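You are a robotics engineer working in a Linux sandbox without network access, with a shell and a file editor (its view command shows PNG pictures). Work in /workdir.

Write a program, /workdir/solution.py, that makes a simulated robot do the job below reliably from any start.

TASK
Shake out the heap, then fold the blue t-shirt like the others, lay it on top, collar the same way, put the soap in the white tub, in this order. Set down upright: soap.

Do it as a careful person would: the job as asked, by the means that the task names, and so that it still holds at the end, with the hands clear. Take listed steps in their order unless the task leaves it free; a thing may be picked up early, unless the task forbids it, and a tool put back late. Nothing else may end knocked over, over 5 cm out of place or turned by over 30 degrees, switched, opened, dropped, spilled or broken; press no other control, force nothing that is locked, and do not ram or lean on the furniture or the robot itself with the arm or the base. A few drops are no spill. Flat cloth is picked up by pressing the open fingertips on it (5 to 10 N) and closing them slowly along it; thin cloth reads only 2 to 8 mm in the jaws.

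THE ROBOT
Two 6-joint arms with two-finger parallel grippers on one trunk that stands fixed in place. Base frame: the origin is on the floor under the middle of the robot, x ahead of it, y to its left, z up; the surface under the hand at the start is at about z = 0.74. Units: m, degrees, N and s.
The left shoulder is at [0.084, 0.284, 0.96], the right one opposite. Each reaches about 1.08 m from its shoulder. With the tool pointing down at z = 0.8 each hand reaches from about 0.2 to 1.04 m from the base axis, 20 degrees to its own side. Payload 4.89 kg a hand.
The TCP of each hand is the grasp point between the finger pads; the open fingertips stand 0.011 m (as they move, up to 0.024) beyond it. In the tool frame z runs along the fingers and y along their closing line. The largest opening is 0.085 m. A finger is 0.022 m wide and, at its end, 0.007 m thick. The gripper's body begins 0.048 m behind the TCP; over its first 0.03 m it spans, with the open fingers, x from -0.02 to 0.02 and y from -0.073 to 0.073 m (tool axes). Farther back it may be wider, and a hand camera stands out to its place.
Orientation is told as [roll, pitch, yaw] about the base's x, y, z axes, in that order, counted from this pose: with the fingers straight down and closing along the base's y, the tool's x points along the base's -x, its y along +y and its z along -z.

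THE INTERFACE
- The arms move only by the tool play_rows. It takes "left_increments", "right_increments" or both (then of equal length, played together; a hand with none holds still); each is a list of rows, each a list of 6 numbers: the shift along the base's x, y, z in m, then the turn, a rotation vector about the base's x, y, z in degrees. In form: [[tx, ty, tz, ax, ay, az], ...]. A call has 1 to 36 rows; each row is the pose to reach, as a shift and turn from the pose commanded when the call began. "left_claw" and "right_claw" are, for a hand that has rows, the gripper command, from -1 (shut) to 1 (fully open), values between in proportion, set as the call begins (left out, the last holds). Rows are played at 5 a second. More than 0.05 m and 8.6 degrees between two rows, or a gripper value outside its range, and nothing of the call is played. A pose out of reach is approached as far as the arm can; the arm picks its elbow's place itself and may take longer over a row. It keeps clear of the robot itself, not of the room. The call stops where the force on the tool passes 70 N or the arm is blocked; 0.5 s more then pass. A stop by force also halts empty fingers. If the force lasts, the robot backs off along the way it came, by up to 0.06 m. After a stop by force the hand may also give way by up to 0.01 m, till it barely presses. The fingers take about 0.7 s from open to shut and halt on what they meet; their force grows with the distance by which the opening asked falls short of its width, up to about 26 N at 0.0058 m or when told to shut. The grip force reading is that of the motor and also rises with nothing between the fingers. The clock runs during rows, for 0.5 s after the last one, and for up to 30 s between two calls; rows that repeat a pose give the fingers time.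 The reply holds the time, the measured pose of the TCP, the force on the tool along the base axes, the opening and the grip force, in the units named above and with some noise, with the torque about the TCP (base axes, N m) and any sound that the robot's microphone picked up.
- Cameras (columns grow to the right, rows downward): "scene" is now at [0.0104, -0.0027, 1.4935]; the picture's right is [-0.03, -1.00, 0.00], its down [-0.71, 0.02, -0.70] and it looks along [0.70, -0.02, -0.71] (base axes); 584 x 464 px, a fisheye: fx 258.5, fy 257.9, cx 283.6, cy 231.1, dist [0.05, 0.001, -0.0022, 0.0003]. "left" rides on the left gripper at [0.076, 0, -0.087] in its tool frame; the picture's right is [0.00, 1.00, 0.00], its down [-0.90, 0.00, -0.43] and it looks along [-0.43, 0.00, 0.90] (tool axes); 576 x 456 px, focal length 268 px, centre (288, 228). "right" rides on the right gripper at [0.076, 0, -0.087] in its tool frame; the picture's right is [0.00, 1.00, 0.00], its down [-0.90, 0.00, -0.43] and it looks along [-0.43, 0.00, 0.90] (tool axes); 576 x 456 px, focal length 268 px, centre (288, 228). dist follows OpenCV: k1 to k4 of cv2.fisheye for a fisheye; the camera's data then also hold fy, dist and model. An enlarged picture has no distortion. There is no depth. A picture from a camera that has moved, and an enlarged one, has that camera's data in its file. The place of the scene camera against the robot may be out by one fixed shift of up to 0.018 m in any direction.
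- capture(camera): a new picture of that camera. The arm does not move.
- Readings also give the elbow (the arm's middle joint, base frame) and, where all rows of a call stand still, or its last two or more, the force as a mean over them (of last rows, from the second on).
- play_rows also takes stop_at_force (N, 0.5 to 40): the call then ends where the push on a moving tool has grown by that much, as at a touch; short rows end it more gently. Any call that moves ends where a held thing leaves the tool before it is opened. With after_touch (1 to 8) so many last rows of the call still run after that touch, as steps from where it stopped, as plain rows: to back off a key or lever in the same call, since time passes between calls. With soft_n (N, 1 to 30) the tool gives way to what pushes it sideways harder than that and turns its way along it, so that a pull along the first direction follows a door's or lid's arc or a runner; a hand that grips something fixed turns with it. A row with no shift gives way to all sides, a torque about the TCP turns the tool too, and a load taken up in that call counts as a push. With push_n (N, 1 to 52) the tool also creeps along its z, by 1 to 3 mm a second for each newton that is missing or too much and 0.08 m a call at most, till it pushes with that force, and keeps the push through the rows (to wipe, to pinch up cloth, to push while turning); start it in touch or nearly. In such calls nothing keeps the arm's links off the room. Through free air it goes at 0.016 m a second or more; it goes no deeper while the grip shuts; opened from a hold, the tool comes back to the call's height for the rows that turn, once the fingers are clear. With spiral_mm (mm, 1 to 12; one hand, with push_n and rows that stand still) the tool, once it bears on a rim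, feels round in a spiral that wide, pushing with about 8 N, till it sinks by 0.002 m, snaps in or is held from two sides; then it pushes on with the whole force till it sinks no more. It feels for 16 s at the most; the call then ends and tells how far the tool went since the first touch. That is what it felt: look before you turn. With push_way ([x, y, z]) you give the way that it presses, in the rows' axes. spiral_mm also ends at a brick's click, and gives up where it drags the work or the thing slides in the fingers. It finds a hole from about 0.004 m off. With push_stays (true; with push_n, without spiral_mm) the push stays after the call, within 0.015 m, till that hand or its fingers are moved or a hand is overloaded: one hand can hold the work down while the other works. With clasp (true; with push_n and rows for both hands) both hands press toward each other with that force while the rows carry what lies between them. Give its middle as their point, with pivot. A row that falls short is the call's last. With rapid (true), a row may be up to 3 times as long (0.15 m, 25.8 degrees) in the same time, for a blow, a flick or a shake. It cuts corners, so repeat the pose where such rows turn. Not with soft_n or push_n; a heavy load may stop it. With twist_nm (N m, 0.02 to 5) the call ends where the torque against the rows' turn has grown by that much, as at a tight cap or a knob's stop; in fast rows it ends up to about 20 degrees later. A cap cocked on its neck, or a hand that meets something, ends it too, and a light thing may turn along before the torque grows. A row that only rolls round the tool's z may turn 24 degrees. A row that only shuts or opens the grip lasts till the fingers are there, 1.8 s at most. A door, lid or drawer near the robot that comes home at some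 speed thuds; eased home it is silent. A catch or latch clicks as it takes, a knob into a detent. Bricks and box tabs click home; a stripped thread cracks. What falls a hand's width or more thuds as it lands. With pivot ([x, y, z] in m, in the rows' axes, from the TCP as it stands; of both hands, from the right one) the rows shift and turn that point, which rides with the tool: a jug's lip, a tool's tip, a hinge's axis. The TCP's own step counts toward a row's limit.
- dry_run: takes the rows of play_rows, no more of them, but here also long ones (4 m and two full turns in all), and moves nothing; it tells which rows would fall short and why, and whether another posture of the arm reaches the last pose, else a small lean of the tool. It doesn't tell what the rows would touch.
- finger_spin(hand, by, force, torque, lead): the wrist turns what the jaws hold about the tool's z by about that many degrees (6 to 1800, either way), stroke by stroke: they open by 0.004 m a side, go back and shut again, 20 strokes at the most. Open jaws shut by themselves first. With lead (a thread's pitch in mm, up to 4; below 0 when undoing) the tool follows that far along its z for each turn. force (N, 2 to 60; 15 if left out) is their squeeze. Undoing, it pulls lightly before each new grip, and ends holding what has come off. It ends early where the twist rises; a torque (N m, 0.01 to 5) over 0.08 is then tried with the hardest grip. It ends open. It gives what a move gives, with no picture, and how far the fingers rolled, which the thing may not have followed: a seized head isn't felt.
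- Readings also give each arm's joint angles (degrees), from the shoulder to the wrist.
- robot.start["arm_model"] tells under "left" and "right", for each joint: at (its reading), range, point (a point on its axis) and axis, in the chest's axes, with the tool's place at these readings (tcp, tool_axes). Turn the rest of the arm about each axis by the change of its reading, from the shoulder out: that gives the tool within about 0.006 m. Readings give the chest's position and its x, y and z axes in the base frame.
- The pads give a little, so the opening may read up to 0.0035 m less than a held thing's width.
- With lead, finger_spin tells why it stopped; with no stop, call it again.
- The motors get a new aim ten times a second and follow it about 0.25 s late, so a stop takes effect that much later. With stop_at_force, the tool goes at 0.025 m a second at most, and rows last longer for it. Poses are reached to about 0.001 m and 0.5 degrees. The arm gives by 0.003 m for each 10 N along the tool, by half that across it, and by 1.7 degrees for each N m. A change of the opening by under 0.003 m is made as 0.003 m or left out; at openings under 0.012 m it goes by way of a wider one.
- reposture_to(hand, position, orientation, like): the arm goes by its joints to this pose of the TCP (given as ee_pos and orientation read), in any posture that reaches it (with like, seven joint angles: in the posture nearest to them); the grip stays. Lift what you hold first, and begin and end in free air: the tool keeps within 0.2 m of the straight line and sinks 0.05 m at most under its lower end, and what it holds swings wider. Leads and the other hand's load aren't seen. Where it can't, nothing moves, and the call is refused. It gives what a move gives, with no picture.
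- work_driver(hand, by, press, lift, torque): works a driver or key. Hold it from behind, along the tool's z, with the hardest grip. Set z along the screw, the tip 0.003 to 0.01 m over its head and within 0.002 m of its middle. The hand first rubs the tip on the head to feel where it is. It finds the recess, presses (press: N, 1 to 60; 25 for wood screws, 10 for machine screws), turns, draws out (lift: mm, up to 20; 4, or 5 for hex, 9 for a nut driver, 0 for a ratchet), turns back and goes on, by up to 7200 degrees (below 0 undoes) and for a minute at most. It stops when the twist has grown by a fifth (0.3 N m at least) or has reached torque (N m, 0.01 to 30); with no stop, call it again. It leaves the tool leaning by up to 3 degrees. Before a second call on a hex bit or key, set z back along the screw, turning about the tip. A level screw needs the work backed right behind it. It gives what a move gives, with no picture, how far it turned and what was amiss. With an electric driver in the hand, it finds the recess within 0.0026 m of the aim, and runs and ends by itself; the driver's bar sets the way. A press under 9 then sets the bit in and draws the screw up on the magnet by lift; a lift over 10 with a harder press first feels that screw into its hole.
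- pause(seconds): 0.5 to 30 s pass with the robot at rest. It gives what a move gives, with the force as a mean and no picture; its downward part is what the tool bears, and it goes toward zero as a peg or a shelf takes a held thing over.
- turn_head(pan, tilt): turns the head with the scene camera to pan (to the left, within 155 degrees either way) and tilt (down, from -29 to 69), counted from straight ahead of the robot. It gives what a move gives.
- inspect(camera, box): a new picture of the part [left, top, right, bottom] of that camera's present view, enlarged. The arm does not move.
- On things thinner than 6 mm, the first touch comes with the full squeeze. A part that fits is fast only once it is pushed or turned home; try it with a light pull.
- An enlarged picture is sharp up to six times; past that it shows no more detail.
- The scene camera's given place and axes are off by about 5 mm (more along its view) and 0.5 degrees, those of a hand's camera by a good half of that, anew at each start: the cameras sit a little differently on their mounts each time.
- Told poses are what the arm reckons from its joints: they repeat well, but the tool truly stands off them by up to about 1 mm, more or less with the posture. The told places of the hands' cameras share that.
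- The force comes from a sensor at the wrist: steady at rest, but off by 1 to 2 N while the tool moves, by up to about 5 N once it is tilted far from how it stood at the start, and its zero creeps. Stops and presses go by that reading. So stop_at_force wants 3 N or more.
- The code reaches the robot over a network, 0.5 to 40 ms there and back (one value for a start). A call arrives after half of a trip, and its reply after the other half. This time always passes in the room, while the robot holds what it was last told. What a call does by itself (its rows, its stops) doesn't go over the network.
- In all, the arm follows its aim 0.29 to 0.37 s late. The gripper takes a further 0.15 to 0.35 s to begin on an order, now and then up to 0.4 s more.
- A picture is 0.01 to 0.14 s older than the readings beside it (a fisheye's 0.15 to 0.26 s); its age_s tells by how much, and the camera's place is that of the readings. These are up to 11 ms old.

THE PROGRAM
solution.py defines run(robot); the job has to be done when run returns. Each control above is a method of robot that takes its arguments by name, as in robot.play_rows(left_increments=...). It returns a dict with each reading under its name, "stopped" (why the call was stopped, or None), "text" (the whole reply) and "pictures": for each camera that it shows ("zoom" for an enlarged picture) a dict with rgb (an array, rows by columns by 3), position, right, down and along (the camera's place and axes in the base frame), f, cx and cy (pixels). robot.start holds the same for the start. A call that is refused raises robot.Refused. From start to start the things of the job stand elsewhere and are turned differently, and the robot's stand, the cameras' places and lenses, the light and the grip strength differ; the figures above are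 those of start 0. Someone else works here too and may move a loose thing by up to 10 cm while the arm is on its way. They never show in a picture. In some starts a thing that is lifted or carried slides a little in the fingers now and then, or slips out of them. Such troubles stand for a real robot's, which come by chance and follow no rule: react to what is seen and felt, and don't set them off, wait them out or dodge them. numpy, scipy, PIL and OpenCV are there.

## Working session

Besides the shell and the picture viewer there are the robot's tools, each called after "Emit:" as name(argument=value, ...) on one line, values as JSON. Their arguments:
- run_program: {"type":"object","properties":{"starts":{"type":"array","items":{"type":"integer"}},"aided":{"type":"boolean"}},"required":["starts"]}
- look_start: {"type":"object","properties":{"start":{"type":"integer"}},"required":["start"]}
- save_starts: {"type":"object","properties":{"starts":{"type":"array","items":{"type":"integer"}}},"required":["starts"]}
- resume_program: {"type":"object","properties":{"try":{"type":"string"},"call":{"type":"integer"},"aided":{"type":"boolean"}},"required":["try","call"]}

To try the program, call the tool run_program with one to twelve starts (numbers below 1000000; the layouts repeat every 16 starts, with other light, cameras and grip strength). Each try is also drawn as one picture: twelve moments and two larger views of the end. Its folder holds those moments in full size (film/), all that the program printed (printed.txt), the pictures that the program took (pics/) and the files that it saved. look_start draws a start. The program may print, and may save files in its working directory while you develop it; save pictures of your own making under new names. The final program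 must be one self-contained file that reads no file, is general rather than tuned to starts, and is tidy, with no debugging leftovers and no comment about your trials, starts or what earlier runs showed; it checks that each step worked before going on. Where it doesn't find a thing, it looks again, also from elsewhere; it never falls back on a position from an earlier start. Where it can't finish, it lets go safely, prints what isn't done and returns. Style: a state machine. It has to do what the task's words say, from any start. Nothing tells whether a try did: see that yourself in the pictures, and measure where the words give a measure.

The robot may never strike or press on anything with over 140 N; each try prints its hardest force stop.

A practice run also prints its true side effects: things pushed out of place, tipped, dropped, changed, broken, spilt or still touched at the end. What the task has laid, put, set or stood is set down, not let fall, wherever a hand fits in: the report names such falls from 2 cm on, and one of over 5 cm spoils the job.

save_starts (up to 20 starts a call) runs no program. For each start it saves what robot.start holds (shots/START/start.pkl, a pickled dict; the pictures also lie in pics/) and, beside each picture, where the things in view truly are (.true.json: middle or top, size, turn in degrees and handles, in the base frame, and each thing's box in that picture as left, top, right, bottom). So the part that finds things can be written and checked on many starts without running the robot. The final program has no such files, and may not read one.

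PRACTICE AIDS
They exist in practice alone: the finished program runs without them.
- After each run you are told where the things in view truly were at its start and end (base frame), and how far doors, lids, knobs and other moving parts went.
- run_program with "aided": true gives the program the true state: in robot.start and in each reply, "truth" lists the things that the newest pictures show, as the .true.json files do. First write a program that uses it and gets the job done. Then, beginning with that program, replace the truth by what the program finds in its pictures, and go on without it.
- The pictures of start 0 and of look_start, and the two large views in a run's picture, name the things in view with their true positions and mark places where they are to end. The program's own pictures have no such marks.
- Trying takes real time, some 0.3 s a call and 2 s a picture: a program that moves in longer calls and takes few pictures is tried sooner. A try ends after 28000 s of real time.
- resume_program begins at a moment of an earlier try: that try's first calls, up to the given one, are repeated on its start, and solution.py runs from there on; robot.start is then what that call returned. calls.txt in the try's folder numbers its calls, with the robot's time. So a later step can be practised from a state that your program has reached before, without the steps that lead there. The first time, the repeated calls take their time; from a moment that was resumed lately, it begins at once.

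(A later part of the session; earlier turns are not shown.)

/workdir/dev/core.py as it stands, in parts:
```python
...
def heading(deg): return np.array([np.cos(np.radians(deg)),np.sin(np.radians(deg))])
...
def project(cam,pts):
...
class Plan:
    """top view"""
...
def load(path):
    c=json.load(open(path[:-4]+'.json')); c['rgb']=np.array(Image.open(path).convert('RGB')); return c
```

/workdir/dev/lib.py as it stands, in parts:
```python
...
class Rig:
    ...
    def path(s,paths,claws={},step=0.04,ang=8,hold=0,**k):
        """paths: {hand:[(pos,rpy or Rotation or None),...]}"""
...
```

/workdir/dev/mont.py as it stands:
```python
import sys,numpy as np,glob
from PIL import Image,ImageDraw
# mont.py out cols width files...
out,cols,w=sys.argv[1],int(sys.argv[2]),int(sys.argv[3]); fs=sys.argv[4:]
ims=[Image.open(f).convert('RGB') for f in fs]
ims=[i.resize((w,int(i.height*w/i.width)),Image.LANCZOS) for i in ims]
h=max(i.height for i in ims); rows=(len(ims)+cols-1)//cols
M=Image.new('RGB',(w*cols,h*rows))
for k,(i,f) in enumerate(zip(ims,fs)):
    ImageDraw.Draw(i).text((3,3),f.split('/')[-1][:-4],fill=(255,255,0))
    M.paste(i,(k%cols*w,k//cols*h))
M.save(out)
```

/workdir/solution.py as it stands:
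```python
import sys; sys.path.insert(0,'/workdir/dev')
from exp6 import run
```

View /workdir/dev/v/m.png

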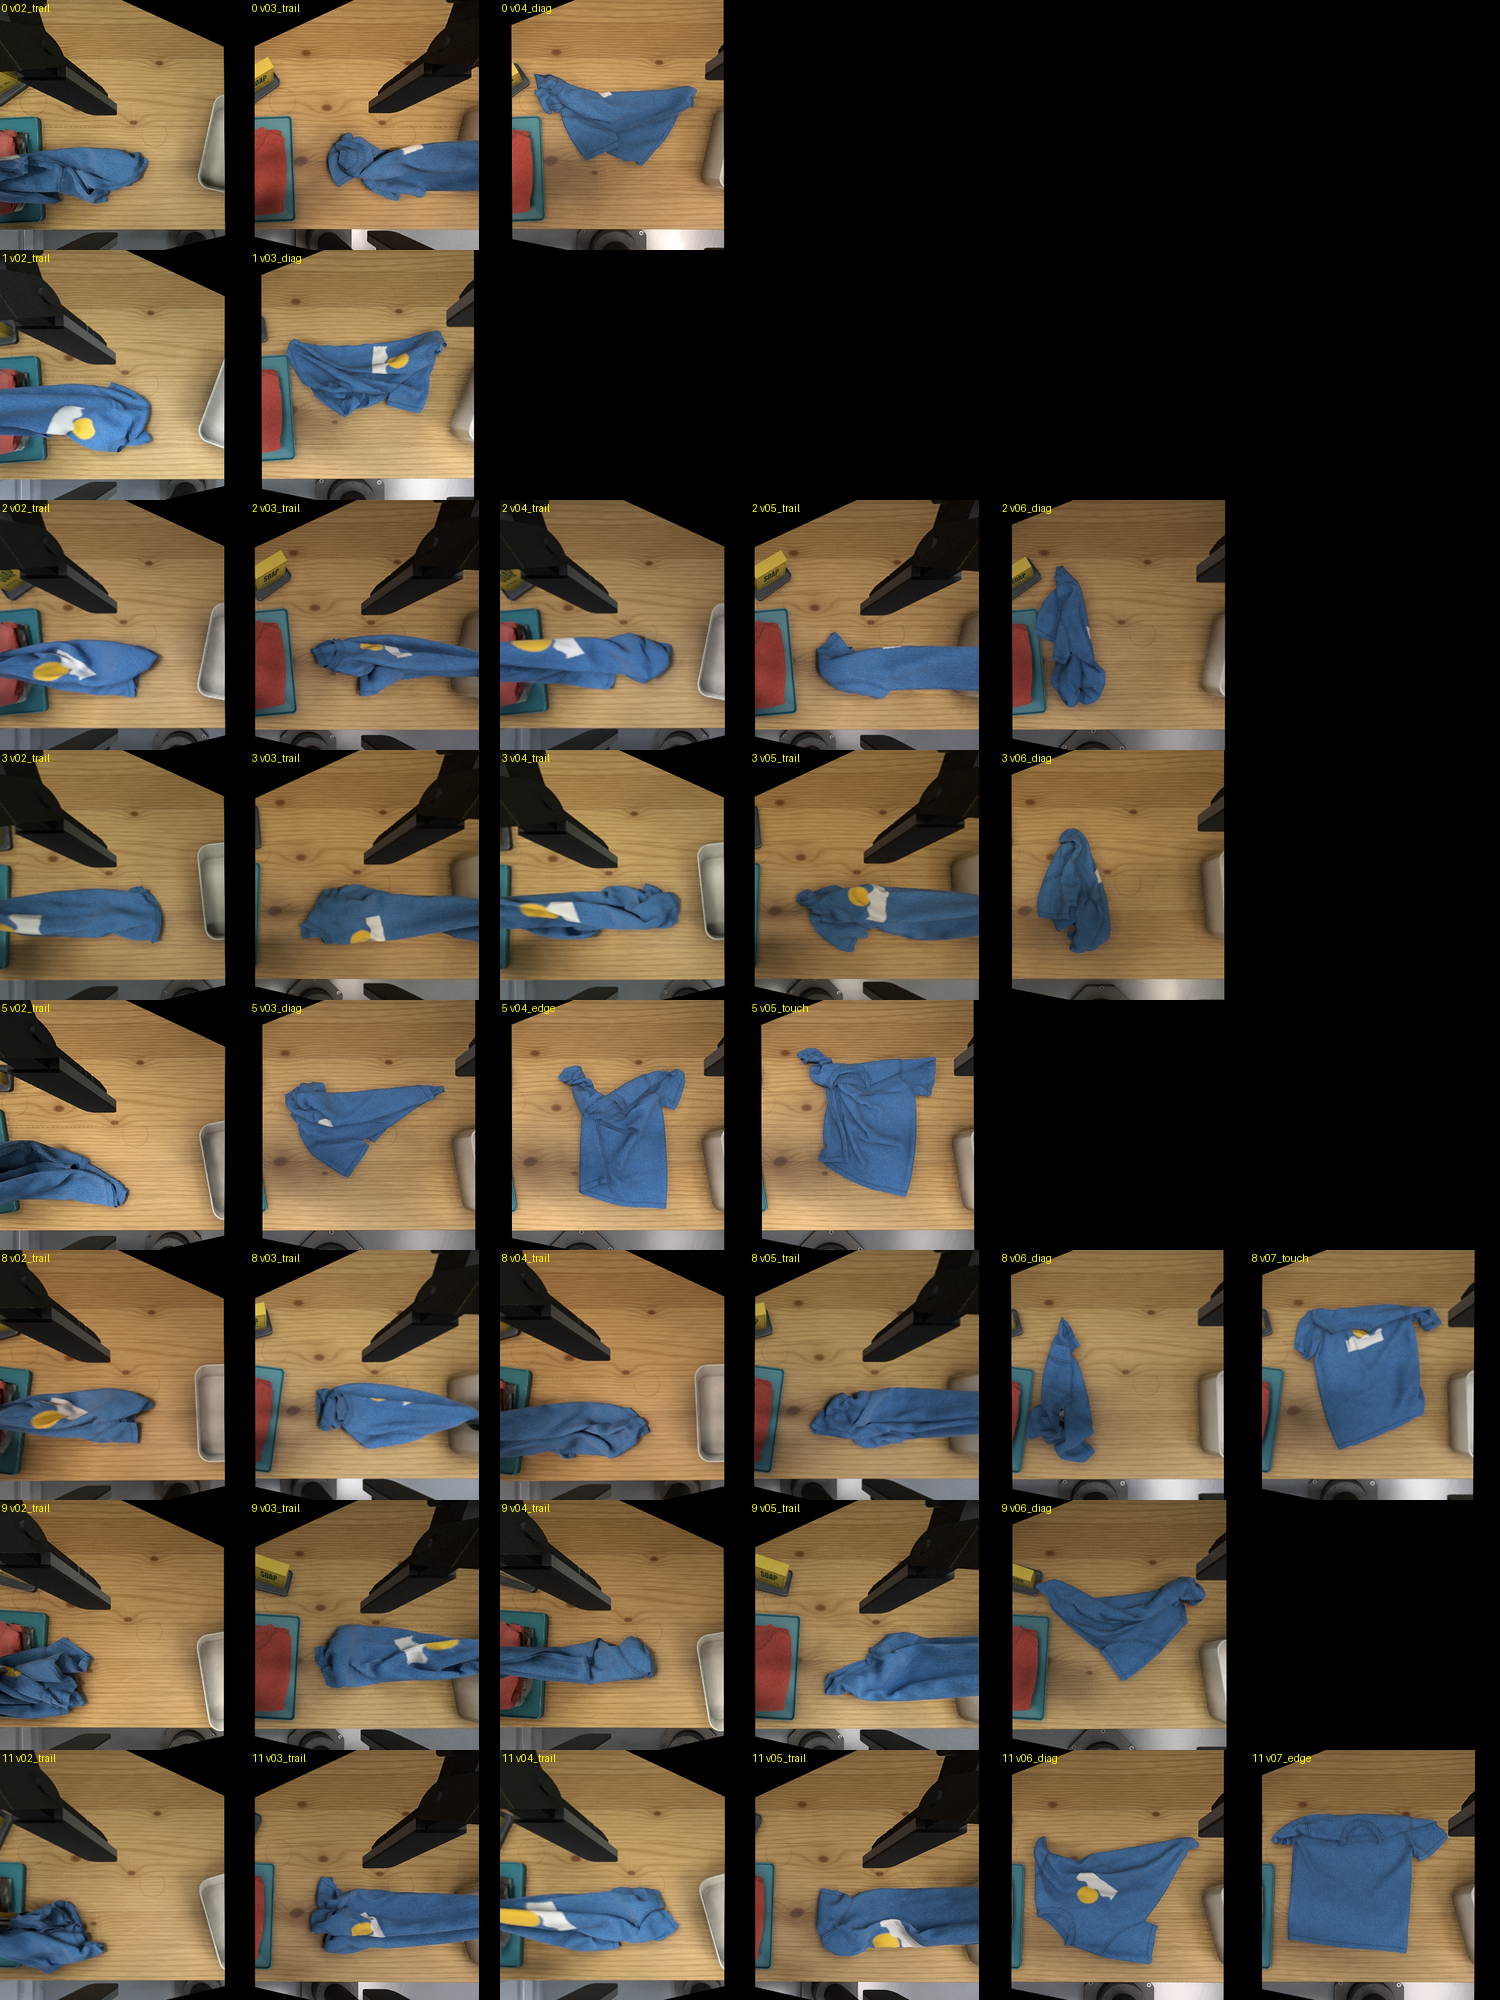

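```bash
cd /workdir; cat runs/006_start1/solution.py | cut -c1-260; cut -c1-200 runs/006_start1/log.txt | head -50
```

```text
import sys; sys.path.insert(0,'/workdir/dev')
from lib import *
def run(robot):
    quiet(); g=Rig(robot); t0=time.time(); n=startno()
    t=g.thing('blue t-shirt'); hx,hy=t['centre'][:2]
    E=round((hx-0.255)/0.05)*0.05; yc=(g.thing('folded red t-shirt')['centre'][1]-0.13+g.thing('white tub')['centre'][1]+0.16)/2
    print('E',E,'yc',yc)
    g.call('turn_head',pan=5,tilt=45); g.cams={'scene':g.cap('scene')}
    W={0:0.045,1:0.045,7:0.03,8:0.06,10:0.045,6:0.085}[n]; ST={0:1,1:3,7:1,8:3,10:2,6:3}[n]
    park={h:np.array([E+0.15,yc+S[h]*0.42,1.05]) for h in S}; O={h:[0,0,-90*S[h]] for h in S}
    g.path({'right':[(park['right'],O['right'])],'left':[([hx,hy,0.93],O['left'])]},step=0.05)
    g.go('left',[hx,hy,0.825]); g.go('left',claw=-1,hold=0); g.show('shut')
    def lay1(h,L,k):
        g.path({h:[([hx-0.05,yc,ZT+L+0.05],None),([E-0.07,yc,ZT+L+0.05],None),([E-0.07,yc,ZT+0.15],None),([E+0.05,yc,ZT+0.06],None),([E+L+0.03,yc,ZT+0.05],None)]},step=0.05)
        g.path({h:[(None,None),(g.pos(h)+[0,0,0.08],None),(park[h],None)]},claws={h:0.3},step=0.05)
        top_view(g,E+0.28,yc,'t%d'%k); return TT(g)
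    t=lay1('left',0.36,1)
    def inward(t,i,d=0.018):
        c=np.array(t['own_corners'])[:,:2]; v=np.array(t['centre'][:2])-c[i]; return c[i]+d*v/np.linalg.norm(v)
    c=np.array(t['own_corners']); i=int(np.argmin(c[:,0])); print('corner',i)
    pinch(g,{'right':(inward(t,i),[0,0,0])},w=W,steps=ST); g.cap('right')
    t=lay1('right',0.5,2)
    c=np.array(t['own_corners']); j=int(np.argmin(c[:,0])); print('corner',j)
    # both ends of the diagonal
    pinch(g,{'left':(inward(t,j),[0,0,0])},w=W,steps=ST); g.cap('left')
    g.go('left',[E+0.12,yc+0.17,ZT+0.2],O['left'],step=0.05); top_view(g,E+0.28,yc); t=TT(g)
    pinch(g,{'right':(inward(t,i),[0,0,90])},w=W,steps=ST); g.cap('right')
    def lay2(w,L,k,shake=True):
        def both(x,z,ww=w): return {h:[x,yc+S[h]*ww/2,z] for h in S}
        def mv(pts,**kw): g.path({h:[(p[h],O[h]) for p in pts] for h in S},**kw)
        mv([both(E+0.2,ZT+L+0.1)],step=0.05); g.show('spread')
        if shake:
            mv([both(E+0.2,ZT+L+0.1+dz) for dz in (0.12,0.12,0,0,0.12,0.12,0,0)],step=0.15,rapid=True,hold=3); g.show('shaken')
        zoom_at(g,'scene',[E+0.2,yc,1.05],150); TT(g)
        mv([both(E-0.06,ZT+L+0.05),both(E-0.06,ZT+0.15),both(E+0.05,ZT+0.05),both(E+L+0.04,ZT+0.035)],step=0.05); g.show('laid')
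        g.path({h:[(None,None),(None,None),(None,None),(g.pos(h)+[0,0,0.08],None),(park[h],None)] for h in S},claws={h:0.3 for h in S},step=0.05)
        top_view(g,E+0.28,yc,'t%d'%k); return TT(g)
    t=lay2(0.44,0.32,3)
    for k in (4,5):
        c=np.array(t['own_corners']); a,b=(0,1) if c[0,1]>c[1,1] else (1,0)
        if np.linalg.norm(c[0]-c[1])<0.15: print('too close'); break
        pinch(g,{'left':(inward(t,a),O['left']),'right':(inward(t,b),O['right'])},w=W,steps=ST); g.cap('left'); g.cap('right')
        t=lay2(0.26,0.44,k)
    print('end',time.time()-t0)
E 0.35000000000000003 yc 0.06399999999999999
shut n 5 t 8.9 real 27.7 l: [0.5969, 0.0608, 0.8255] [0.1, 0.2, -90.1] F[-0.2, 0.5, 0.8] o0.0052 g29.1 r: [0.5, -0.3556, 1.0497] [0.0, 0.1, 89.7] F[-0.3, -0.3, 0.0] o0.0853 g0.0
 TRUTH ([[0.569, 0.121, 0.745], [0.62, 0.058, 0.753], [0.536, 0.051, 0.764], [0.494, 0.116, 0.747]], [0.545, 0.001, 0.775], 0.28)
corner 3
 above n 9 t 23.1 real 4.9 l: [0.4998, 0.4839, 1.0494] [0.1, 0.0, -90.1] F[0.4, 0.0, -0.5] o0.0552 g0.0 r: [0.5108, 0.1101, 0.7754] [0.0, -0.1, 0.3] F[-0.1, -0.8, 0.3] o0.0452 g0.1
 pressed n 10 t 24.8 real 10.9 l: [0.4997, 0.4838, 1.0495] [0.1, 0.0, -90.1] F[0.4, 0.2, -0.5] o0.0552 g0.0 r: [0.5111, 0.1103, 0.7634] [-0.1, -0.2, 0.3] F[-1.4, 0.0, 4.7] o0.0456 g0.5
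 shut n 11 t 26.2 real 11.7 l: [0.4998, 0.4837, 1.0495] [0.1, 0.0, -90.1] F[0.7, 0.0, -0.4] o0.0552 g0.0 r: [0.5116, 0.1094, 0.7646] [-0.2, -0.1, 0.2] F[0.7, -1.2, 6.9] o0.0344 g0.7
 shut n 12 t 27.4 real 9.1 l: [0.4998, 0.4837, 1.0495] [0.1, 0.0, -90.1] F[0.3, -0.2, -0.6] o0.0552 g0.1 r: [0.5115, 0.1098, 0.7653] [-0.3, -0.1, 0.2] F[0.5, -1.6, 6.7] o0.0224 g1.3
 shut n 13 t 30.7 real 29.0 l: [0.4998, 0.4837, 1.0495] [0.1, 0.0, -90.1] F[0.2, -0.2, -0.5] o0.0552 g0.1 r: [0.5113, 0.11, 0.7656] [-0.2, -0.5, 0.2] F[0.6, -2.0, 6.7] o0.0041 g28.9
 TRUTH ([[0.543, 0.08, 0.757], [0.327, 0.126, 0.743], [0.385, 0.037, 0.76], [0.882, 0.077, 0.774]], [0.624, 0.077, 0.75], 0.49)
corner 1
 above n 19 t 45.1 real 5.1 l: [0.3447, 0.1223, 0.7755] [0.2, 0.2, 0.3] F[-0.3, 0.3, 0.7] o0.0452 g0.0 r: [0.8468, 0.0621, 0.8168] [0.2, -0.4, 0.2] F[-0.9, -0.3, 0.1] o0.0552 g0.0
 pressed n 20 t 46.8 real 8.5 l: [0.3443, 0.1222, 0.765] [0.1, 0.1, 0.2] F[0.0, 0.3, 0.7] o0.0452 g0.0 r: [0.8468, 0.0622, 0.8168] [0.3, -0.4, 0.3] F[-0.9, -0.3, 0.0] o0.0552 g0.1
 shut n 21 t 49.5 real 15.9 l: [0.3448, 0.1224, 0.7649] [-0.5, -0.1, 0.1] F[-1.5, 0.3, 7.7] o0.034 g1.1 r: [0.8467, 0.0622, 0.8169] [0.3, -0.4, 0.3] F[-1.0, -0.3, 0.2] o0.0552 g0.1
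 shut n 22 t 51.2 real 11.0 l: [0.3452, 0.1211, 0.7658] [-0.4, -0.4, 0.0] F[1.0, -1.5, 7.8] o0.0224 g1.3 r: [0.8467, 0.0622, 0.8168] [0.3, -0.4, 0.3] F[-1.0, -0.2, 0.0] o0.0552 g0.1
 shut n 23 t 53.9 real 18.5 l: [0.3454, 0.1221, 0.7662] [-0.5, -0.1, 0.0] F[0.3, -1.7, 6.9] o0.0024 g28.6 r: [0.8467, 0.0622, 0.8169] [0.3, -0.4, 0.3] F[-1.1, -0.1, 0.0] o0.0552 g0.1
 TRUTH ([[0.56, 0.138, 0.786], [0.47, 0.246, 0.929], [0.439, 0.184, 0.83], [0.861, 0.045, 0.774]], [0.615, 0.112, 0.751], 0.37)
 above n 27 t 60.4 real 23.1 l: [0.4692, 0.2343, 0.9374] [0.3, 0.0, -90.0] F[-0.6, 0.1, -0.7] o0.0024 g29.6 r: [0.8436, 0.0494, 0.7756] [0.2, -0.1, 90.1] F[-0.4, -0.3, 0.2] o0.0452 g0.1
 pressed n 28 t 62.1 real 10.9 l: [0.4691, 0.2343, 0.9374] [0.3, 0.0, -90.0] F[-0.5, 0.2, -0.9] o0.0024 g29.0 r: [0.844, 0.0493, 0.765] [0.1, -0.1, 90.1] F[-0.3, -0.2, 5.4] o0.0456 g0.3
 shut n 29 t 63.8 real 11.7 l: [0.469, 0.2343, 0.9374] [0.3, 0.0, -90.0] F[-0.3, 0.2, -0.7] o0.0024 g28.6 r: [0.8434, 0.0498, 0.7662] [0.0, 0.0, 90.0] F[-2.3, -0.5, 8.6] o0.0336 g2.3
 shut n 30 t 65.0 real 9.1 l: [0.469, 0.2343, 0.9374] [0.3, 0.0, -90.0] F[-0.8, 0.4, -0.7] o0.0024 g28.9 r: [0.8437, 0.0498, 0.7668] [0.3, 0.1, 90.0] F[-2.1, -0.7, 7.2] o0.022 g1.6
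 shut n 31 t 71.5 real 44.4 l: [0.4691, 0.2343, 0.9374] [0.3, 0.0, -90.0] F[-0.4, 0.2, -0.8] o0.0024 g28.5 r: [0.8441, 0.0499, 0.7671] [-0.1, 0.0, 89.9] F[-0.9, -0.7, 6.2] o0.0064 g9.1
spread n 33 t 74.6 real 19.2 l: [0.5497, 0.2841, 1.1596] [0.2, 0.0, -90.1] F[-0.6, -0.3, -0.9] o0.0024 g28.8 r: [0.5492, -0.1564, 1.1565] [-0.2, -0.1, 89.9] F[-0.5, -0.1, -0.9] o0.006 g7.7
shaken n 34 t 77.4 real 19.6 l: [0.5505, 0.2838, 1.1602] [-0.3, 0.0, -90.0] F[-0.1, 0.3, 0.0] o0.0024 g29.0 r: [0.5502, -0.156, 1.16] [0.1, -0.1, 90.4] F[0.1, -0.2, 0.4] o0.006 g8.2
 TRUTH ([[0.604, 0.097, 0.879], [0.551, 0.295, 1.152], [0.557, 0.162, 0.778], [0.552, -0.161, 1.144]], [0.542, -0.095, 0.897], 0.17)
laid n 36 t 82.3 real 34.5 l: [0.7103, 0.2843, 0.775] [0.1, 0.0, -89.9] F[-0.6, 0.1, 0.0] o0.0024 g28.0 r: [0.7104, -0.1555, 0.775] [0.4, 0.1, 89.9] F[-1.4, -0.3, 0.3] o0.0064 g8.4
 TRUTH ([[0.459, 0.101, 0.741], [0.726, 0.297, 0.759], [0.368, 0.169, 0.747], [0.726, -0.173, 0.761]], [0.464, -0.1, 0.742], 0.59)
 above n 39 t 89.6 real 3.2 l: [0.7173, 0.2816, 0.7754] [-0.3, 0.4, -89.8] F[-0.4, 0.5, 0.6] o0.0452 g0.2 r: [0.4758, 0.0933, 0.7757] [0.0, 0.2, 89.9] F[0.2, -0.2, 0.9] o0.0452 g0.0
 pressed n 40 t 91.3 real 7.3 l: [0.7179, 0.2818, 0.7646] [-0.3, 0.4, -89.8] F[-0.2, 0.6, 6.2] o0.0456 g1.5 r: [0.4755, 0.0933, 0.7651] [-0.2, 0.1, 89.9] F[-0.7, -0.8, 4.4] o0.0452 g0.5
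 shut n 41 t 92.8 real 7.1 l: [0.7172, 0.2815, 0.7661] [-0.4, 0.2, -89.8] F[-1.0, -1.6, 7.1] o0.0349 g1.9 r: [0.4769, 0.094, 0.7661] [-0.4, 0.0, 89.8] F[2.1, -1.5, 8.0] o0.034 g2.2
 shut n 42 t 94.0 real 9.7 l: [0.7169, 0.2811, 0.7669] [-0.1, 0.1, -89.9] F[-2.6, 0.2, 8.8] o0.0237 g1.3 r: [0.4771, 0.0934, 0.7668] [-0.6, -0.3, 89.8] F[2.0, 1.0, 7.6] o0.0232 g2.4
 shut n 43 t 100.5 real 44.6 l: [0.7169, 0.2815, 0.7673] [0.1, 0.2, -89.9] F[-2.2, -1.4, 7.6] o0.0052 g4.6 r: [0.4771, 0.0937, 0.7672] [-0.2, -0.1, 89.7] F[2.0, 1.3, 7.8] o0.0069 g5.8
spread n 46 t 103.4 real 17.7 l: [0.5509, 0.1945, 1.2767] [-0.1, 0.2, -89.9] F[-0.3, -0.2, -1.1] o0.0032 g29.1 r: [0.5483, -0.0669, 1.2759] [0.3, 0.3, 90.2] F[0.2, 0.5, -0.3] o0.006 g4.2
shaken n 47 t 105.0 real 7.9 l: [0.5502, 0.194, 1.4005] [-0.2, 0.2, -89.9] F[-1.2, 0.5, -0.4] o0.0032 g28.5 r: [0.5494, -0.0665, 1.3747] [-0.3, -0.4, 90.2] F[-0.2, -0.1, 0.0] o0.006 g4.7
 TRUTH ([[0.548, -0.059, 1.349], [0.551, 0.206, 1.392], [0.516, -0.003, 1.262], [0.575, -0.095, 0.972]], [0.456, -0.106, 1.208], 0.16)
laid n 49 t 111.1 real 40.4 l: [0.8295, 0.194, 0.7754] [-0.1, -0.3, -89.9] F[-0.5, 0.2, -0.1] o0.0032 g29.1 r: [0.8289, -0.0663, 0.7742] [0.4, 0.3, 89.9] F[-1.4, -0.4, 0.9] o0.0064 g5.3
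 TRUTH ([[0.821, -0.062, 0.752], [0.831, 0.216, 0.745], [0.738, 0.014, 0.755], [0.464, -0.117, 0.746]], [0.682, -0.087, 0.752], 0.4)
 above n 52 t 119.0 real 8.1 l: [0.8234, 0.1996, 0.7757] [-0.1, 0.2, -90.2] F[0.0, -0.7, 0.2] o0.0452 g0.0 r: [0.8036, -0.0568, 0.7756] [-0.1, 0.1, 89.8] F[0.3, -0.6, 0.8] o0.0448 g0.1
 pressed n 53 t 120.6 real 11.0 l: [0.8236, 0.1998, 0.7663] [-0.1, 0.1, -90.2] F[-0.4, 0.2, 5.3] o0.0456 g0.8 r: [0.8045, -0.0573, 0.7681] [-0.3, 0.1, 89.8] F[-0.8, -0.8, 6.8] o0.0452 g0.8
 shut n 54 t 122.1 real 10.2 l: [0.8236, 0.1999, 0.7674] [-0.3, -0.1, -90.2] F[-1.5, -0.8, 6.2] o0.034 g1.1 r: [0.8045, -0.0572, 0.7692] [-0.5, -0.1, 89.9] F[-0.4, -0.3, 8.6] o0.034 g2.5
 shut n 55 t 123.6 real 10.7 l: [0.8233, 0.1993, 0.7681] [-0.4, -0.2, -90.2] F[-1.9, -0.2, 7.2] o0.0237 g2.0 r: [0.804, -0.0568, 0.7702] [-0.3, -0.2, 89.9] F[-0.5, -0.6, 7.8] o0.0228 g2.6
 shut n 56 t 130.0 real 52.7 l: [0.8246, 0.2, 0.7674] [0.0, -0.2, -90.3] F[0.2, 1.7, 7.5] o0.0052 g3.8 r: [0.8042, -0.057, 0.7709] [-0.4, 0.1, 89.9] F[-0.1, -0.6, 6.9] o0.0069 g19.5
spread n 59 t 133.3 real 24.2 l: [0.5488, 0.1941, 1.2763] [-0.3, 0.2, -89.8] F[-0.5, 0.1, -0.6] o0.0032 g29.0 r: [0.5496, -0.0668, 1.2765] [0.2, 0.1, 89.9] F[-0.7, 0.5, 0.3] o0.0069 g19.1
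shaken n 60 t 135.2 real 11.0 l: [0.5509, 0.1937, 1.3997] [0.0, 0.1, -89.8] F[-0.6, 0.0, -0.8] o0.0032 g28.8 r: [0.549, -0.0662, 1.3735] [-0.2, -0.1, 90.3] F[-0.4, -0.4, -1.0] o0.0069 g18.2
 TRUTH ([[0.552, -0.07, 1.347], [0.551, 0.204, 1.387], [0.52, 0.003, 1.305], [0.51, -0.11, 0.994]], [0.513, -0.092, 1.211], 0.14)
laid n 62 t 141.2 real 46.0 l: [0.8295, 0.194, 0.7754] [0.2, 0.1, -90.3] F[0.1, 0.3, 0.0] o0.0032 g28.4 r: [0.8307, -0.0669, 0.7763] [0.4, 0.0, 89.8] F[-0.7, -0.5, 3.2] o0.0069 g19.2
 TRUTH ([[0.84, -0.072, 0.755], [0.834, 0.205, 0.746], [0.773, 0.014, 0.756], [0.487, -0.083, 0.748]], [0.691, -0.142, 0.751], 0.42)
end 914.6450128555298
```

```bash
cd /workdir; ls runs/*/v*.pkl | grep -v -e trail -e heap | tr '\n' ' '; cat > /tmp/a.py <<'E'
import sys; sys.path.insert(0,'/workdir/dev')
from core import *
import glob
ims=[]
for f in ['runs/009_start11/v06_diag.pkl',glob.glob('runs/010_start4/v*flat.pkl')[0]]:
    d=pickle.load(open(f,'rb')); E,yc=d['E'],d['yc']; pl=Plan(d['cam'],E-0.06,E+0.56,yc-0.31,yc+0.31,0.004,0.0007); ims.append(pl.rgb[:880,:880]); print(d['cam']['rgb'].shape,d['cam']['f'],d['cam']['position'],E,yc,d['truth'])
Image.fromarray(np.hstack(ims)).save('dev/v/m.png')
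E
python3 /tmp/a.py
```

```text
runs/009_start0/v04_diag.pkl runs/009_start1/v03_diag.pkl runs/009_start11/v06_diag.pkl runs/009_start11/v07_edge.pkl runs/009_start11/v08_touch.pkl runs/009_start12/v06_diag.pkl runs/009_start2/v06_diag.pkl runs/009_start3/v06_diag.pkl runs/009_start4/v03_diag.pkl runs/009_start4/v04_edge.pkl runs/009_start4/v05_touch.pkl runs/009_start5/v03_diag.pkl runs/009_start5/v04_edge.pkl runs/009_start5/v05_touch.pkl runs/009_start8/v06_diag.pkl runs/009_start8/v07_touch.pkl runs/009_start8/v08_edge.pkl runs/009_start9/v06_diag.pkl runs/010_start4/v01_start.pkl runs/010_start4/v03_flat.pkl runs/010_start4/v06_sleeves.pkl runs/010_start4/v08_strip.pkl runs/010_start4/v10_packet.pkl runs/011_start4/v01_start.pkl runs/011_start4/v03_side_left.pkl runs/012_start4/v03_side_left.pkl runs/012_start4/v05_side_right.pkl runs/012_start4/v07_packet.pkl runs/012_start4/v09_turned.pkl runs/016_start4/v08_end.pkl (456, 576, 3) 416.5 [0.5309 0.3549 1.3086] 0.35000000000000003 0.20788755030970274 {'name': 'blue t-shirt', 'centre': [0.615, 0.238, 0.749], 'corners': [[0.453, 0.352, 0.746], [0.403, 0.106, 0.746], [0.748, -0.029, 0.745], [0.764, 0.419, 0.747]], 'top_z': 0.782, 'own_corners': [[0.736, -0.023, 0.742], [0.551, 0.193, 0.744], [0.742, 0.417, 0.751], [0.402, 0.117, 0.747]], 'lies_open': 0.6, 'neck': [0.502, 0.383, 0.742]}
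(456, 576, 3) 416.5 [0.6806 0.1903 1.308 ] 0.5 0.045 {'name': 'blue t-shirt', 'centre': [0.766, 0.04, 0.745], 'corners': [[0.528, 0.219, 0.753], [0.514, -0.117, 0.744], [0.942, -0.104, 0.747], [0.912, 0.217, 0.748]], 'top_z': 0.767, 'own_corners': [[0.523, 0.212, 0.745], [0.516, -0.11, 0.751], [0.83, -0.156, 0.76], [0.842, 0.266, 0.743]], 'lies_open': 0.86, 'neck': [0.971, 0.046, 0.742]}
```

View /workdir/dev/v/m.png

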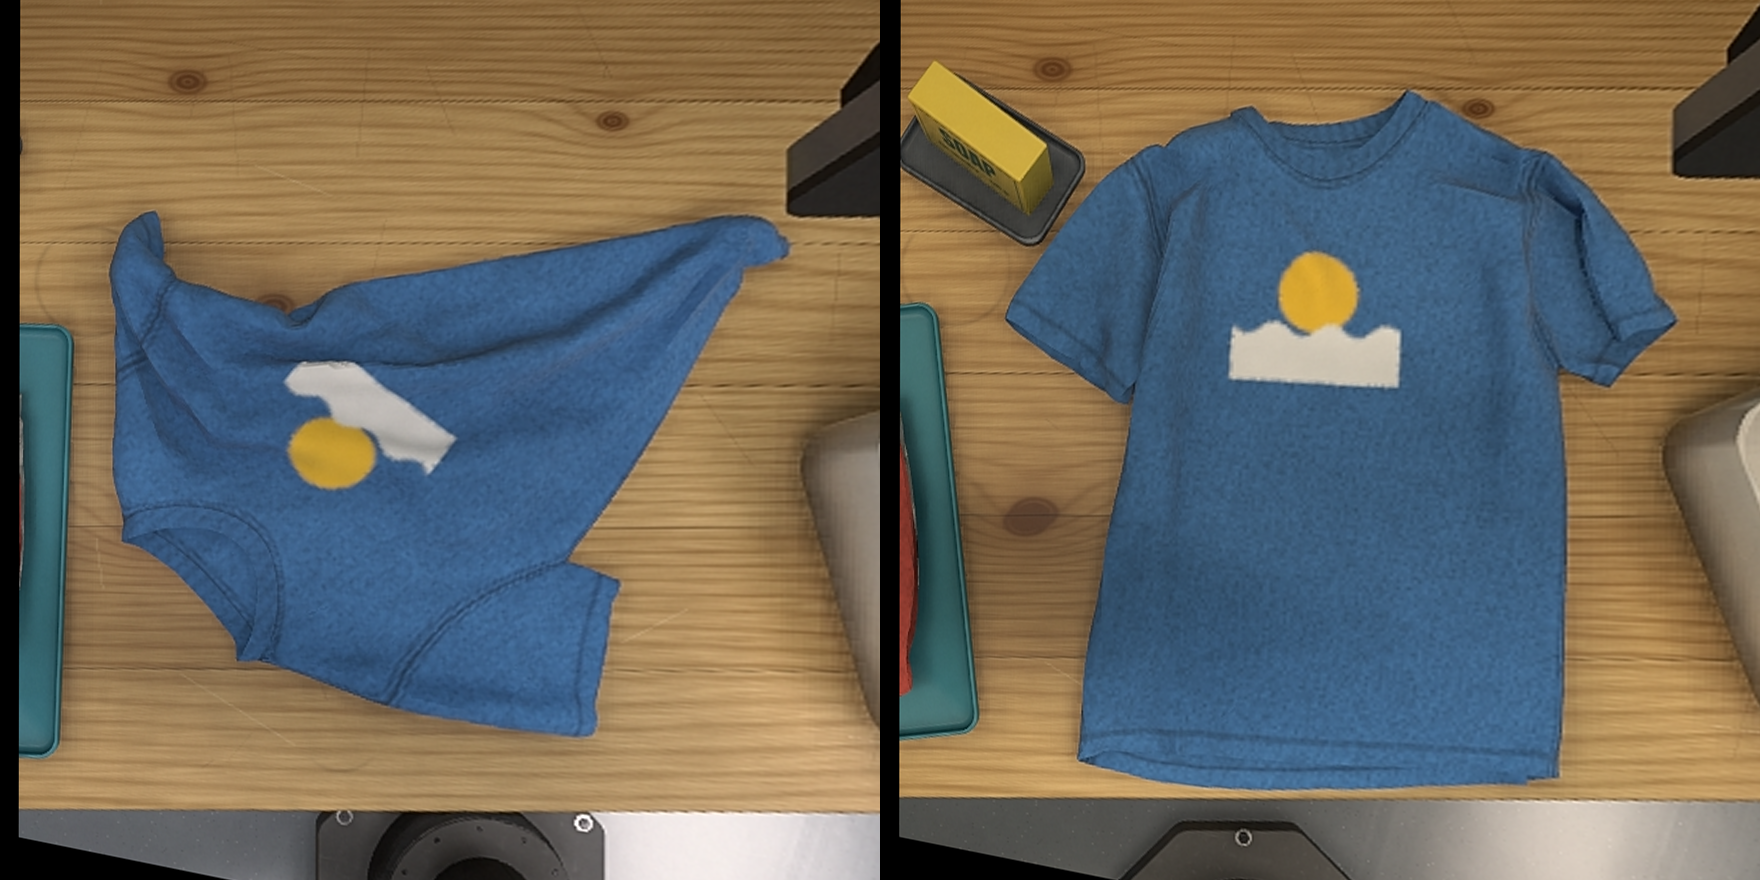

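```bash
cd /workdir; python3 - <<'E'
import json
T=json.load(open('shots/3/pics/000_scene.true.json'))
T=T if isinstance(T,list) else T.get('things',T)
for t in T: print({k:v for k,v in t.items() if k not in('box',)})
E
python3 dev/mont.py dev/v/m.png 6 310 $(for n in 0 1 3 5 6 9 11 12 13; do echo shots/$n/pics/000_scene.png shots/$n/pics/000_left.png; done)
```

```text
{'name': 'blue t-shirt', 'centre': [0.747, 0.11, 0.775], 'corners': [[0.65, 0.176, 0.75], [0.709, 0.025, 0.75], [0.856, 0.042, 0.744], [0.775, 0.21, 0.746]], 'top_z': 0.868, 'own_corners': [[0.828, 0.105, 0.742], [0.752, 0.087, 0.741], [0.73, 0.208, 0.741], [0.808, 0.037, 0.743]], 'lies_open': 0.17, 'neck': [0.656, 0.163, 0.741]}
{'name': 'soap', 'centre': [0.932, 0.432, 0.772], 'size': [0.09, 0.03, 0.056], 'yaw': 0.0, 'tilt': 0, 'foot_top_z': [0.744, 0.8]}
{'name': 'wash tub', 'top': [0.748, -0.309, 0.744], 'size': [0.27, 0.2], 'yaw': -84.0}
{'name': 'folded red t-shirt', 'centre': [0.682, 0.527, 0.775], 'size': [0.215, 0.244, 0.021], 'yaw': -91.0, 'tilt': 0, 'foot_top_z': [0.765, 0.785]}
{'name': 'folded white t-shirt', 'centre': [0.689, 0.528, 0.754], 'size': [0.215, 0.244, 0.021], 'yaw': -93.0, 'tilt': 0, 'foot_top_z': [0.742, 0.766]}
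{'name': 't-shirt tray', 'centre': [0.686, 0.528, 0.746], 'size': [0.26, 0.3, 0.012], 'yaw': -92.0, 'tilt': 0, 'foot_top_z': [0.74, 0.752]}
{'name': 'small dish', 'centre': [0.932, 0.432, 0.745], 'size': [0.12, 0.075, 0.01], 'yaw': 5.0, 'tilt': 0, 'foot_top_z': [0.74, 0.75]}
{'name': 'white tub', 'centre': [0.748, -0.309, 0.777], 'size': [0.3, 0.23, 0.075], 'yaw': -84.0, 'tilt': 0, 'foot_top_z': [0.74, 0.815]}
```

View /workdir/dev/v/m.png

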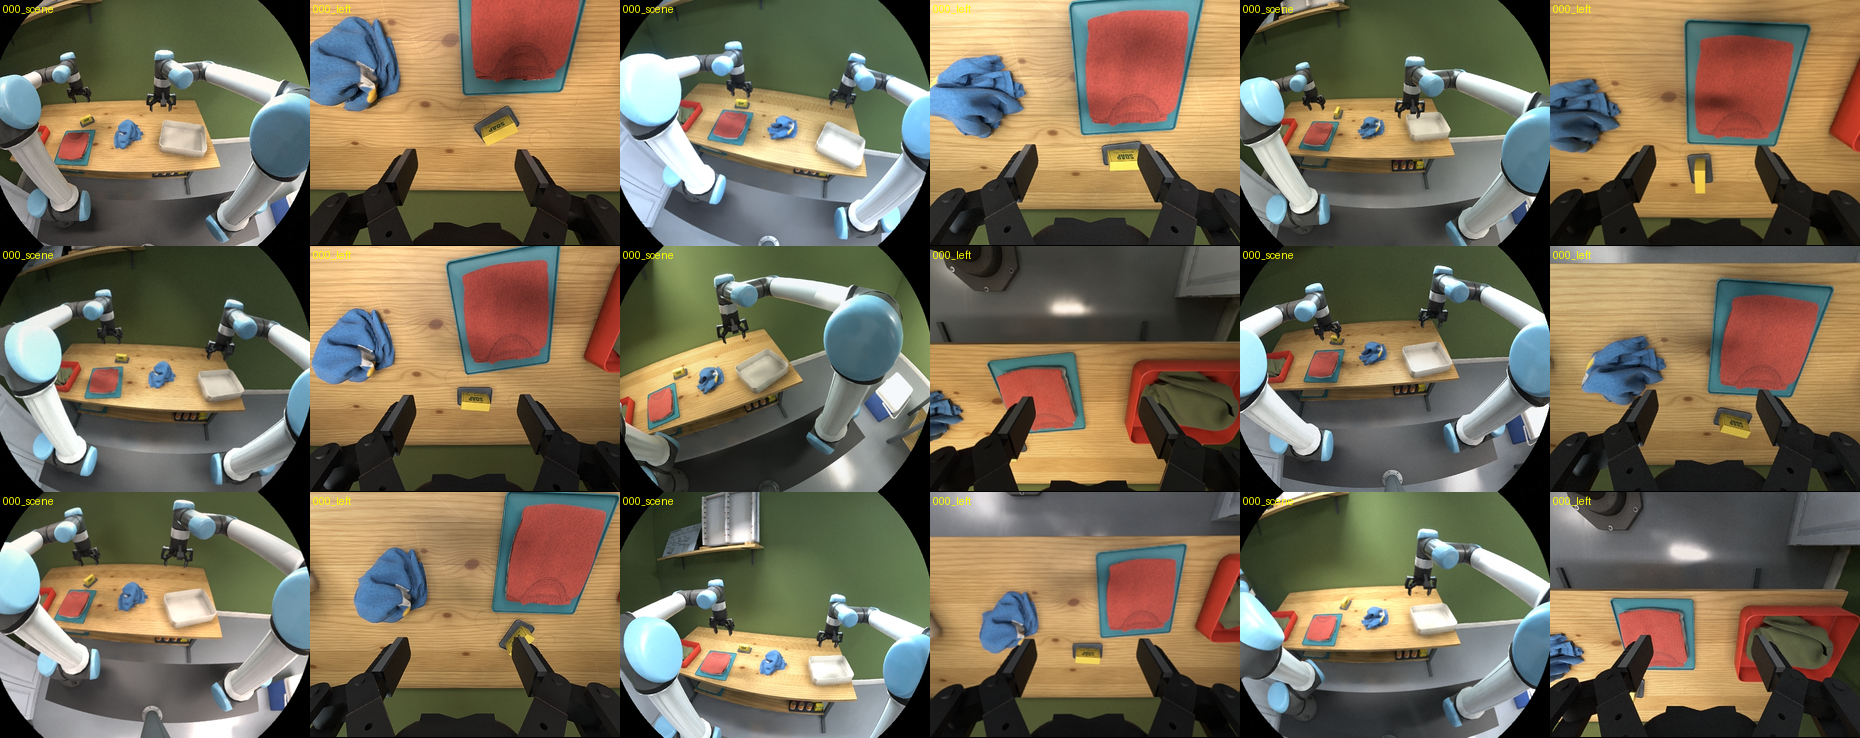

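Emit:
save_starts(starts=[16,17,18,19,20,21,22,23,24,25,26,27,28,29,30,31,32,33,34,35])

```text
shots/16: start.pkl, pics/000_scene.true.json, pics/000_right.true.json, pics/000_left.true.json
shots/17: start.pkl, pics/000_scene.true.json, pics/000_right.true.json, pics/000_left.true.json
shots/18: start.pkl, pics/000_scene.true.json, pics/000_right.true.json, pics/000_left.true.json
shots/19: start.pkl, pics/000_scene.true.json, pics/000_right.true.json, pics/000_left.true.json
shots/20: start.pkl, pics/000_scene.true.json, pics/000_right.true.json, pics/000_left.true.json
shots/21: start.pkl, pics/000_scene.true.json, pics/000_right.true.json, pics/000_left.true.json
shots/22: start.pkl, pics/000_scene.true.json, pics/000_right.true.json, pics/000_left.true.json
shots/23: start.pkl, pics/000_scene.true.json, pics/000_right.true.json, pics/000_left.true.json
shots/24: start.pkl, pics/000_scene.true.json, pics/000_right.true.json, pics/000_left.true.json
shots/25: start.pkl, pics/000_scene.true.json, pics/000_right.true.json, pics/000_left.true.json
shots/26: start.pkl, pics/000_scene.true.json, pics/000_right.true.json, pics/000_left.true.json
shots/27: start.pkl, pics/000_scene.true.json, pics/000_right.true.json, pics/000_left.true.json
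shots/28: start.pkl, pics/000_scene.true.json, pics/000_right.true.json, pics/000_left.true.json
shots/29: start.pkl, pics/000_scene.true.json, pics/000_right.true.json, pics/000_left.true.json
shots/30: start.pkl, pics/000_scene.true.json, pics/000_right.true.json, pics/000_left.true.json
shots/31: start.pkl, pics/000_scene.true.json, pics/000_right.true.json, pics/000_left.true.json
shots/32: start.pkl, pics/000_scene.true.json, pics/000_right.true.json, pics/000_left.true.json
shots/33: start.pkl, pics/000_scene.true.json, pics/000_right.true.json, pics/000_left.true.json
shots/34: start.pkl, pics/000_scene.true.json, pics/000_right.true.json, pics/000_left.true.json
shots/35: start.pkl, pics/000_scene.true.json, pics/000_right.true.json, pics/000_left.true.json
```

```bash
cd /workdir; cat > /tmp/col.py <<'E'
import sys; sys.path.insert(0,'/workdir/dev')
from core import *
import glob, collections
S=collections.defaultdict(list)
def samp(cam,c,yaw,sx,sy,z):
    a=heading(yaw); b=heading(yaw+90); g=np.linspace(-1,1,5)
    P=np.array([[*(np.array(c[:2])+a*sx*i+b*sy*j),z] for i in g for j in g]); uv=project(cam,P).round().astype(int); H,W=cam['rgb'].shape[:2]
    ok=(uv[:,0]>=0)&(uv[:,0]<W)&(uv[:,1]>=0)&(uv[:,1]<H)
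    if ok.mean()<0.9: return None
    return np.median(cam['rgb'][uv[ok,1],uv[ok,0]],0)
hp=[]
for n in range(36):
    st=pickle.load(open(f'shots/{n}/start.pkl','rb')); hp.append(st['left_ee_pos']+st['right_ee_pos']+st['left_orientation']+st['right_orientation'])
    allT={}
    for c in('scene','left','right'):
        T=json.load(open(f'shots/{n}/pics/000_{c}.true.json')); T=T if isinstance(T,list) else T['things']; allT.update({t['name']:t for t in T})
    for c in('scene','left','right'):
        cam=load(f'shots/{n}/pics/000_{c}.png'); T=json.load(open(f'shots/{n}/pics/000_{c}.true.json')); T={t['name']:t for t in (T if isinstance(T,list) else T['things'])}
        k='scene' if c=='scene' else 'hand'
        def add(name,v):
            if v is not None and v.max()>50: S[k,name].append(v)
        if 'soap' in T: t=T['soap']; add('soaptop',samp(cam,t['centre'],t['yaw'],0.03,0.005,0.8)); 
        if 'white tub' in T: t=T['white tub']; add('tub',samp(cam,t['centre'],t['yaw'],0.08,0.05,0.76))
        if 'folded red t-shirt' in T:
            t=T['folded red t-shirt']; add('red',samp(cam,t['centre'],t['yaw'],0.07,0.07,0.785))
        if 't-shirt tray' in T: t=T['t-shirt tray']; add('tray',samp(cam,np.array(t['centre'][:2])-0.14*heading(t['yaw']+90),t['yaw'],0.08,0.002,0.745))
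        if 'blue t-shirt' in T: t=T['blue t-shirt']; add('blue',samp(cam,t['centre'],0,0.03,0.03,0.79)); add('wood',samp(cam,np.array(t['centre'][:2])-[0.2,0],0,0.02,0.08,0.74))
for k in sorted(S):
    v=np.array(S[k])+4; f=lambda x:np.percentile(x,[0,10,50,90,100]).round(2)
    print(k,len(v),'r/g',f(np.log(v[:,0]/v[:,1])),'g/b',f(np.log(v[:,1]/v[:,2])),'max',f(v.max(1)).astype(int))
print(np.min(hp,0),np.max(hp,0))
E
python3 /tmp/col.py
```

```text
('hand', 'blue') 59 r/g [-0.51 -0.46 -0.4  -0.31 -0.04] g/b [-0.37 -0.35 -0.27 -0.18  0.09] max [ 57  82 133 180 206]
('hand', 'red') 32 r/g [0.01 0.68 0.76 0.82 0.88] g/b [-0.01  0.06  0.13  0.18  0.21] max [ 80 145 178 218 258]
('hand', 'soaptop') 34 r/g [0.   0.01 0.09 0.16 0.18] g/b [0.32 0.55 0.78 0.91 0.98] max [ 65 211 243 259 259]
('hand', 'tray') 26 r/g [-0.66 -0.59 -0.52 -0.42 -0.35] g/b [-0.13 -0.11 -0.07 -0.03  0.01] max [ 88  96 136 173 207]
('hand', 'tub') 36 r/g [-0.05 -0.02  0.03  0.07  0.1 ] g/b [0.   0.03 0.07 0.12 0.13] max [145 182 208 226 257]
('hand', 'wood') 36 r/g [0.12 0.14 0.18 0.22 0.27] g/b [0.26 0.31 0.38 0.43 0.47] max [154 183 208 227 252]
('scene', 'blue') 36 r/g [-0.48 -0.46 -0.37 -0.3  -0.24] g/b [-0.4  -0.35 -0.29 -0.23 -0.13] max [ 95 106 158 219 251]
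('scene', 'red') 34 r/g [0.59 0.63 0.7  0.75 0.8 ] g/b [0.03 0.07 0.12 0.17 0.18] max [114 160 200 244 256]
('scene', 'soaptop') 36 r/g [0.   0.   0.08 0.16 0.19] g/b [0.4  0.47 0.72 0.91 0.99] max [115 167 229 259 259]
('scene', 'tray') 33 r/g [-0.78 -0.69 -0.15  0.16  0.22] g/b [-0.16 -0.08  0.16  0.37  0.46] max [ 87  96 121 185 231]
('scene', 'tub') 36 r/g [-0.05 -0.02  0.01  0.04  0.07] g/b [-0.01  0.    0.05  0.11  0.14] max [172 215 237 259 259]
('scene', 'wood') 36 r/g [0.   0.11 0.15 0.22 0.23] g/b [0.2  0.28 0.36 0.41 0.48] max [161 219 236 258 259]
[ 0.3421  0.1641  1.012   0.5202 -0.3759  1.0086 -0.2    -0.2    -0.3
 -0.2    -0.2    -0.1   ] [ 0.7001  0.6983  1.1147  0.7147 -0.0745  1.1146  0.1     0.1     0.2
  0.2     0.1     0.1   ]
```

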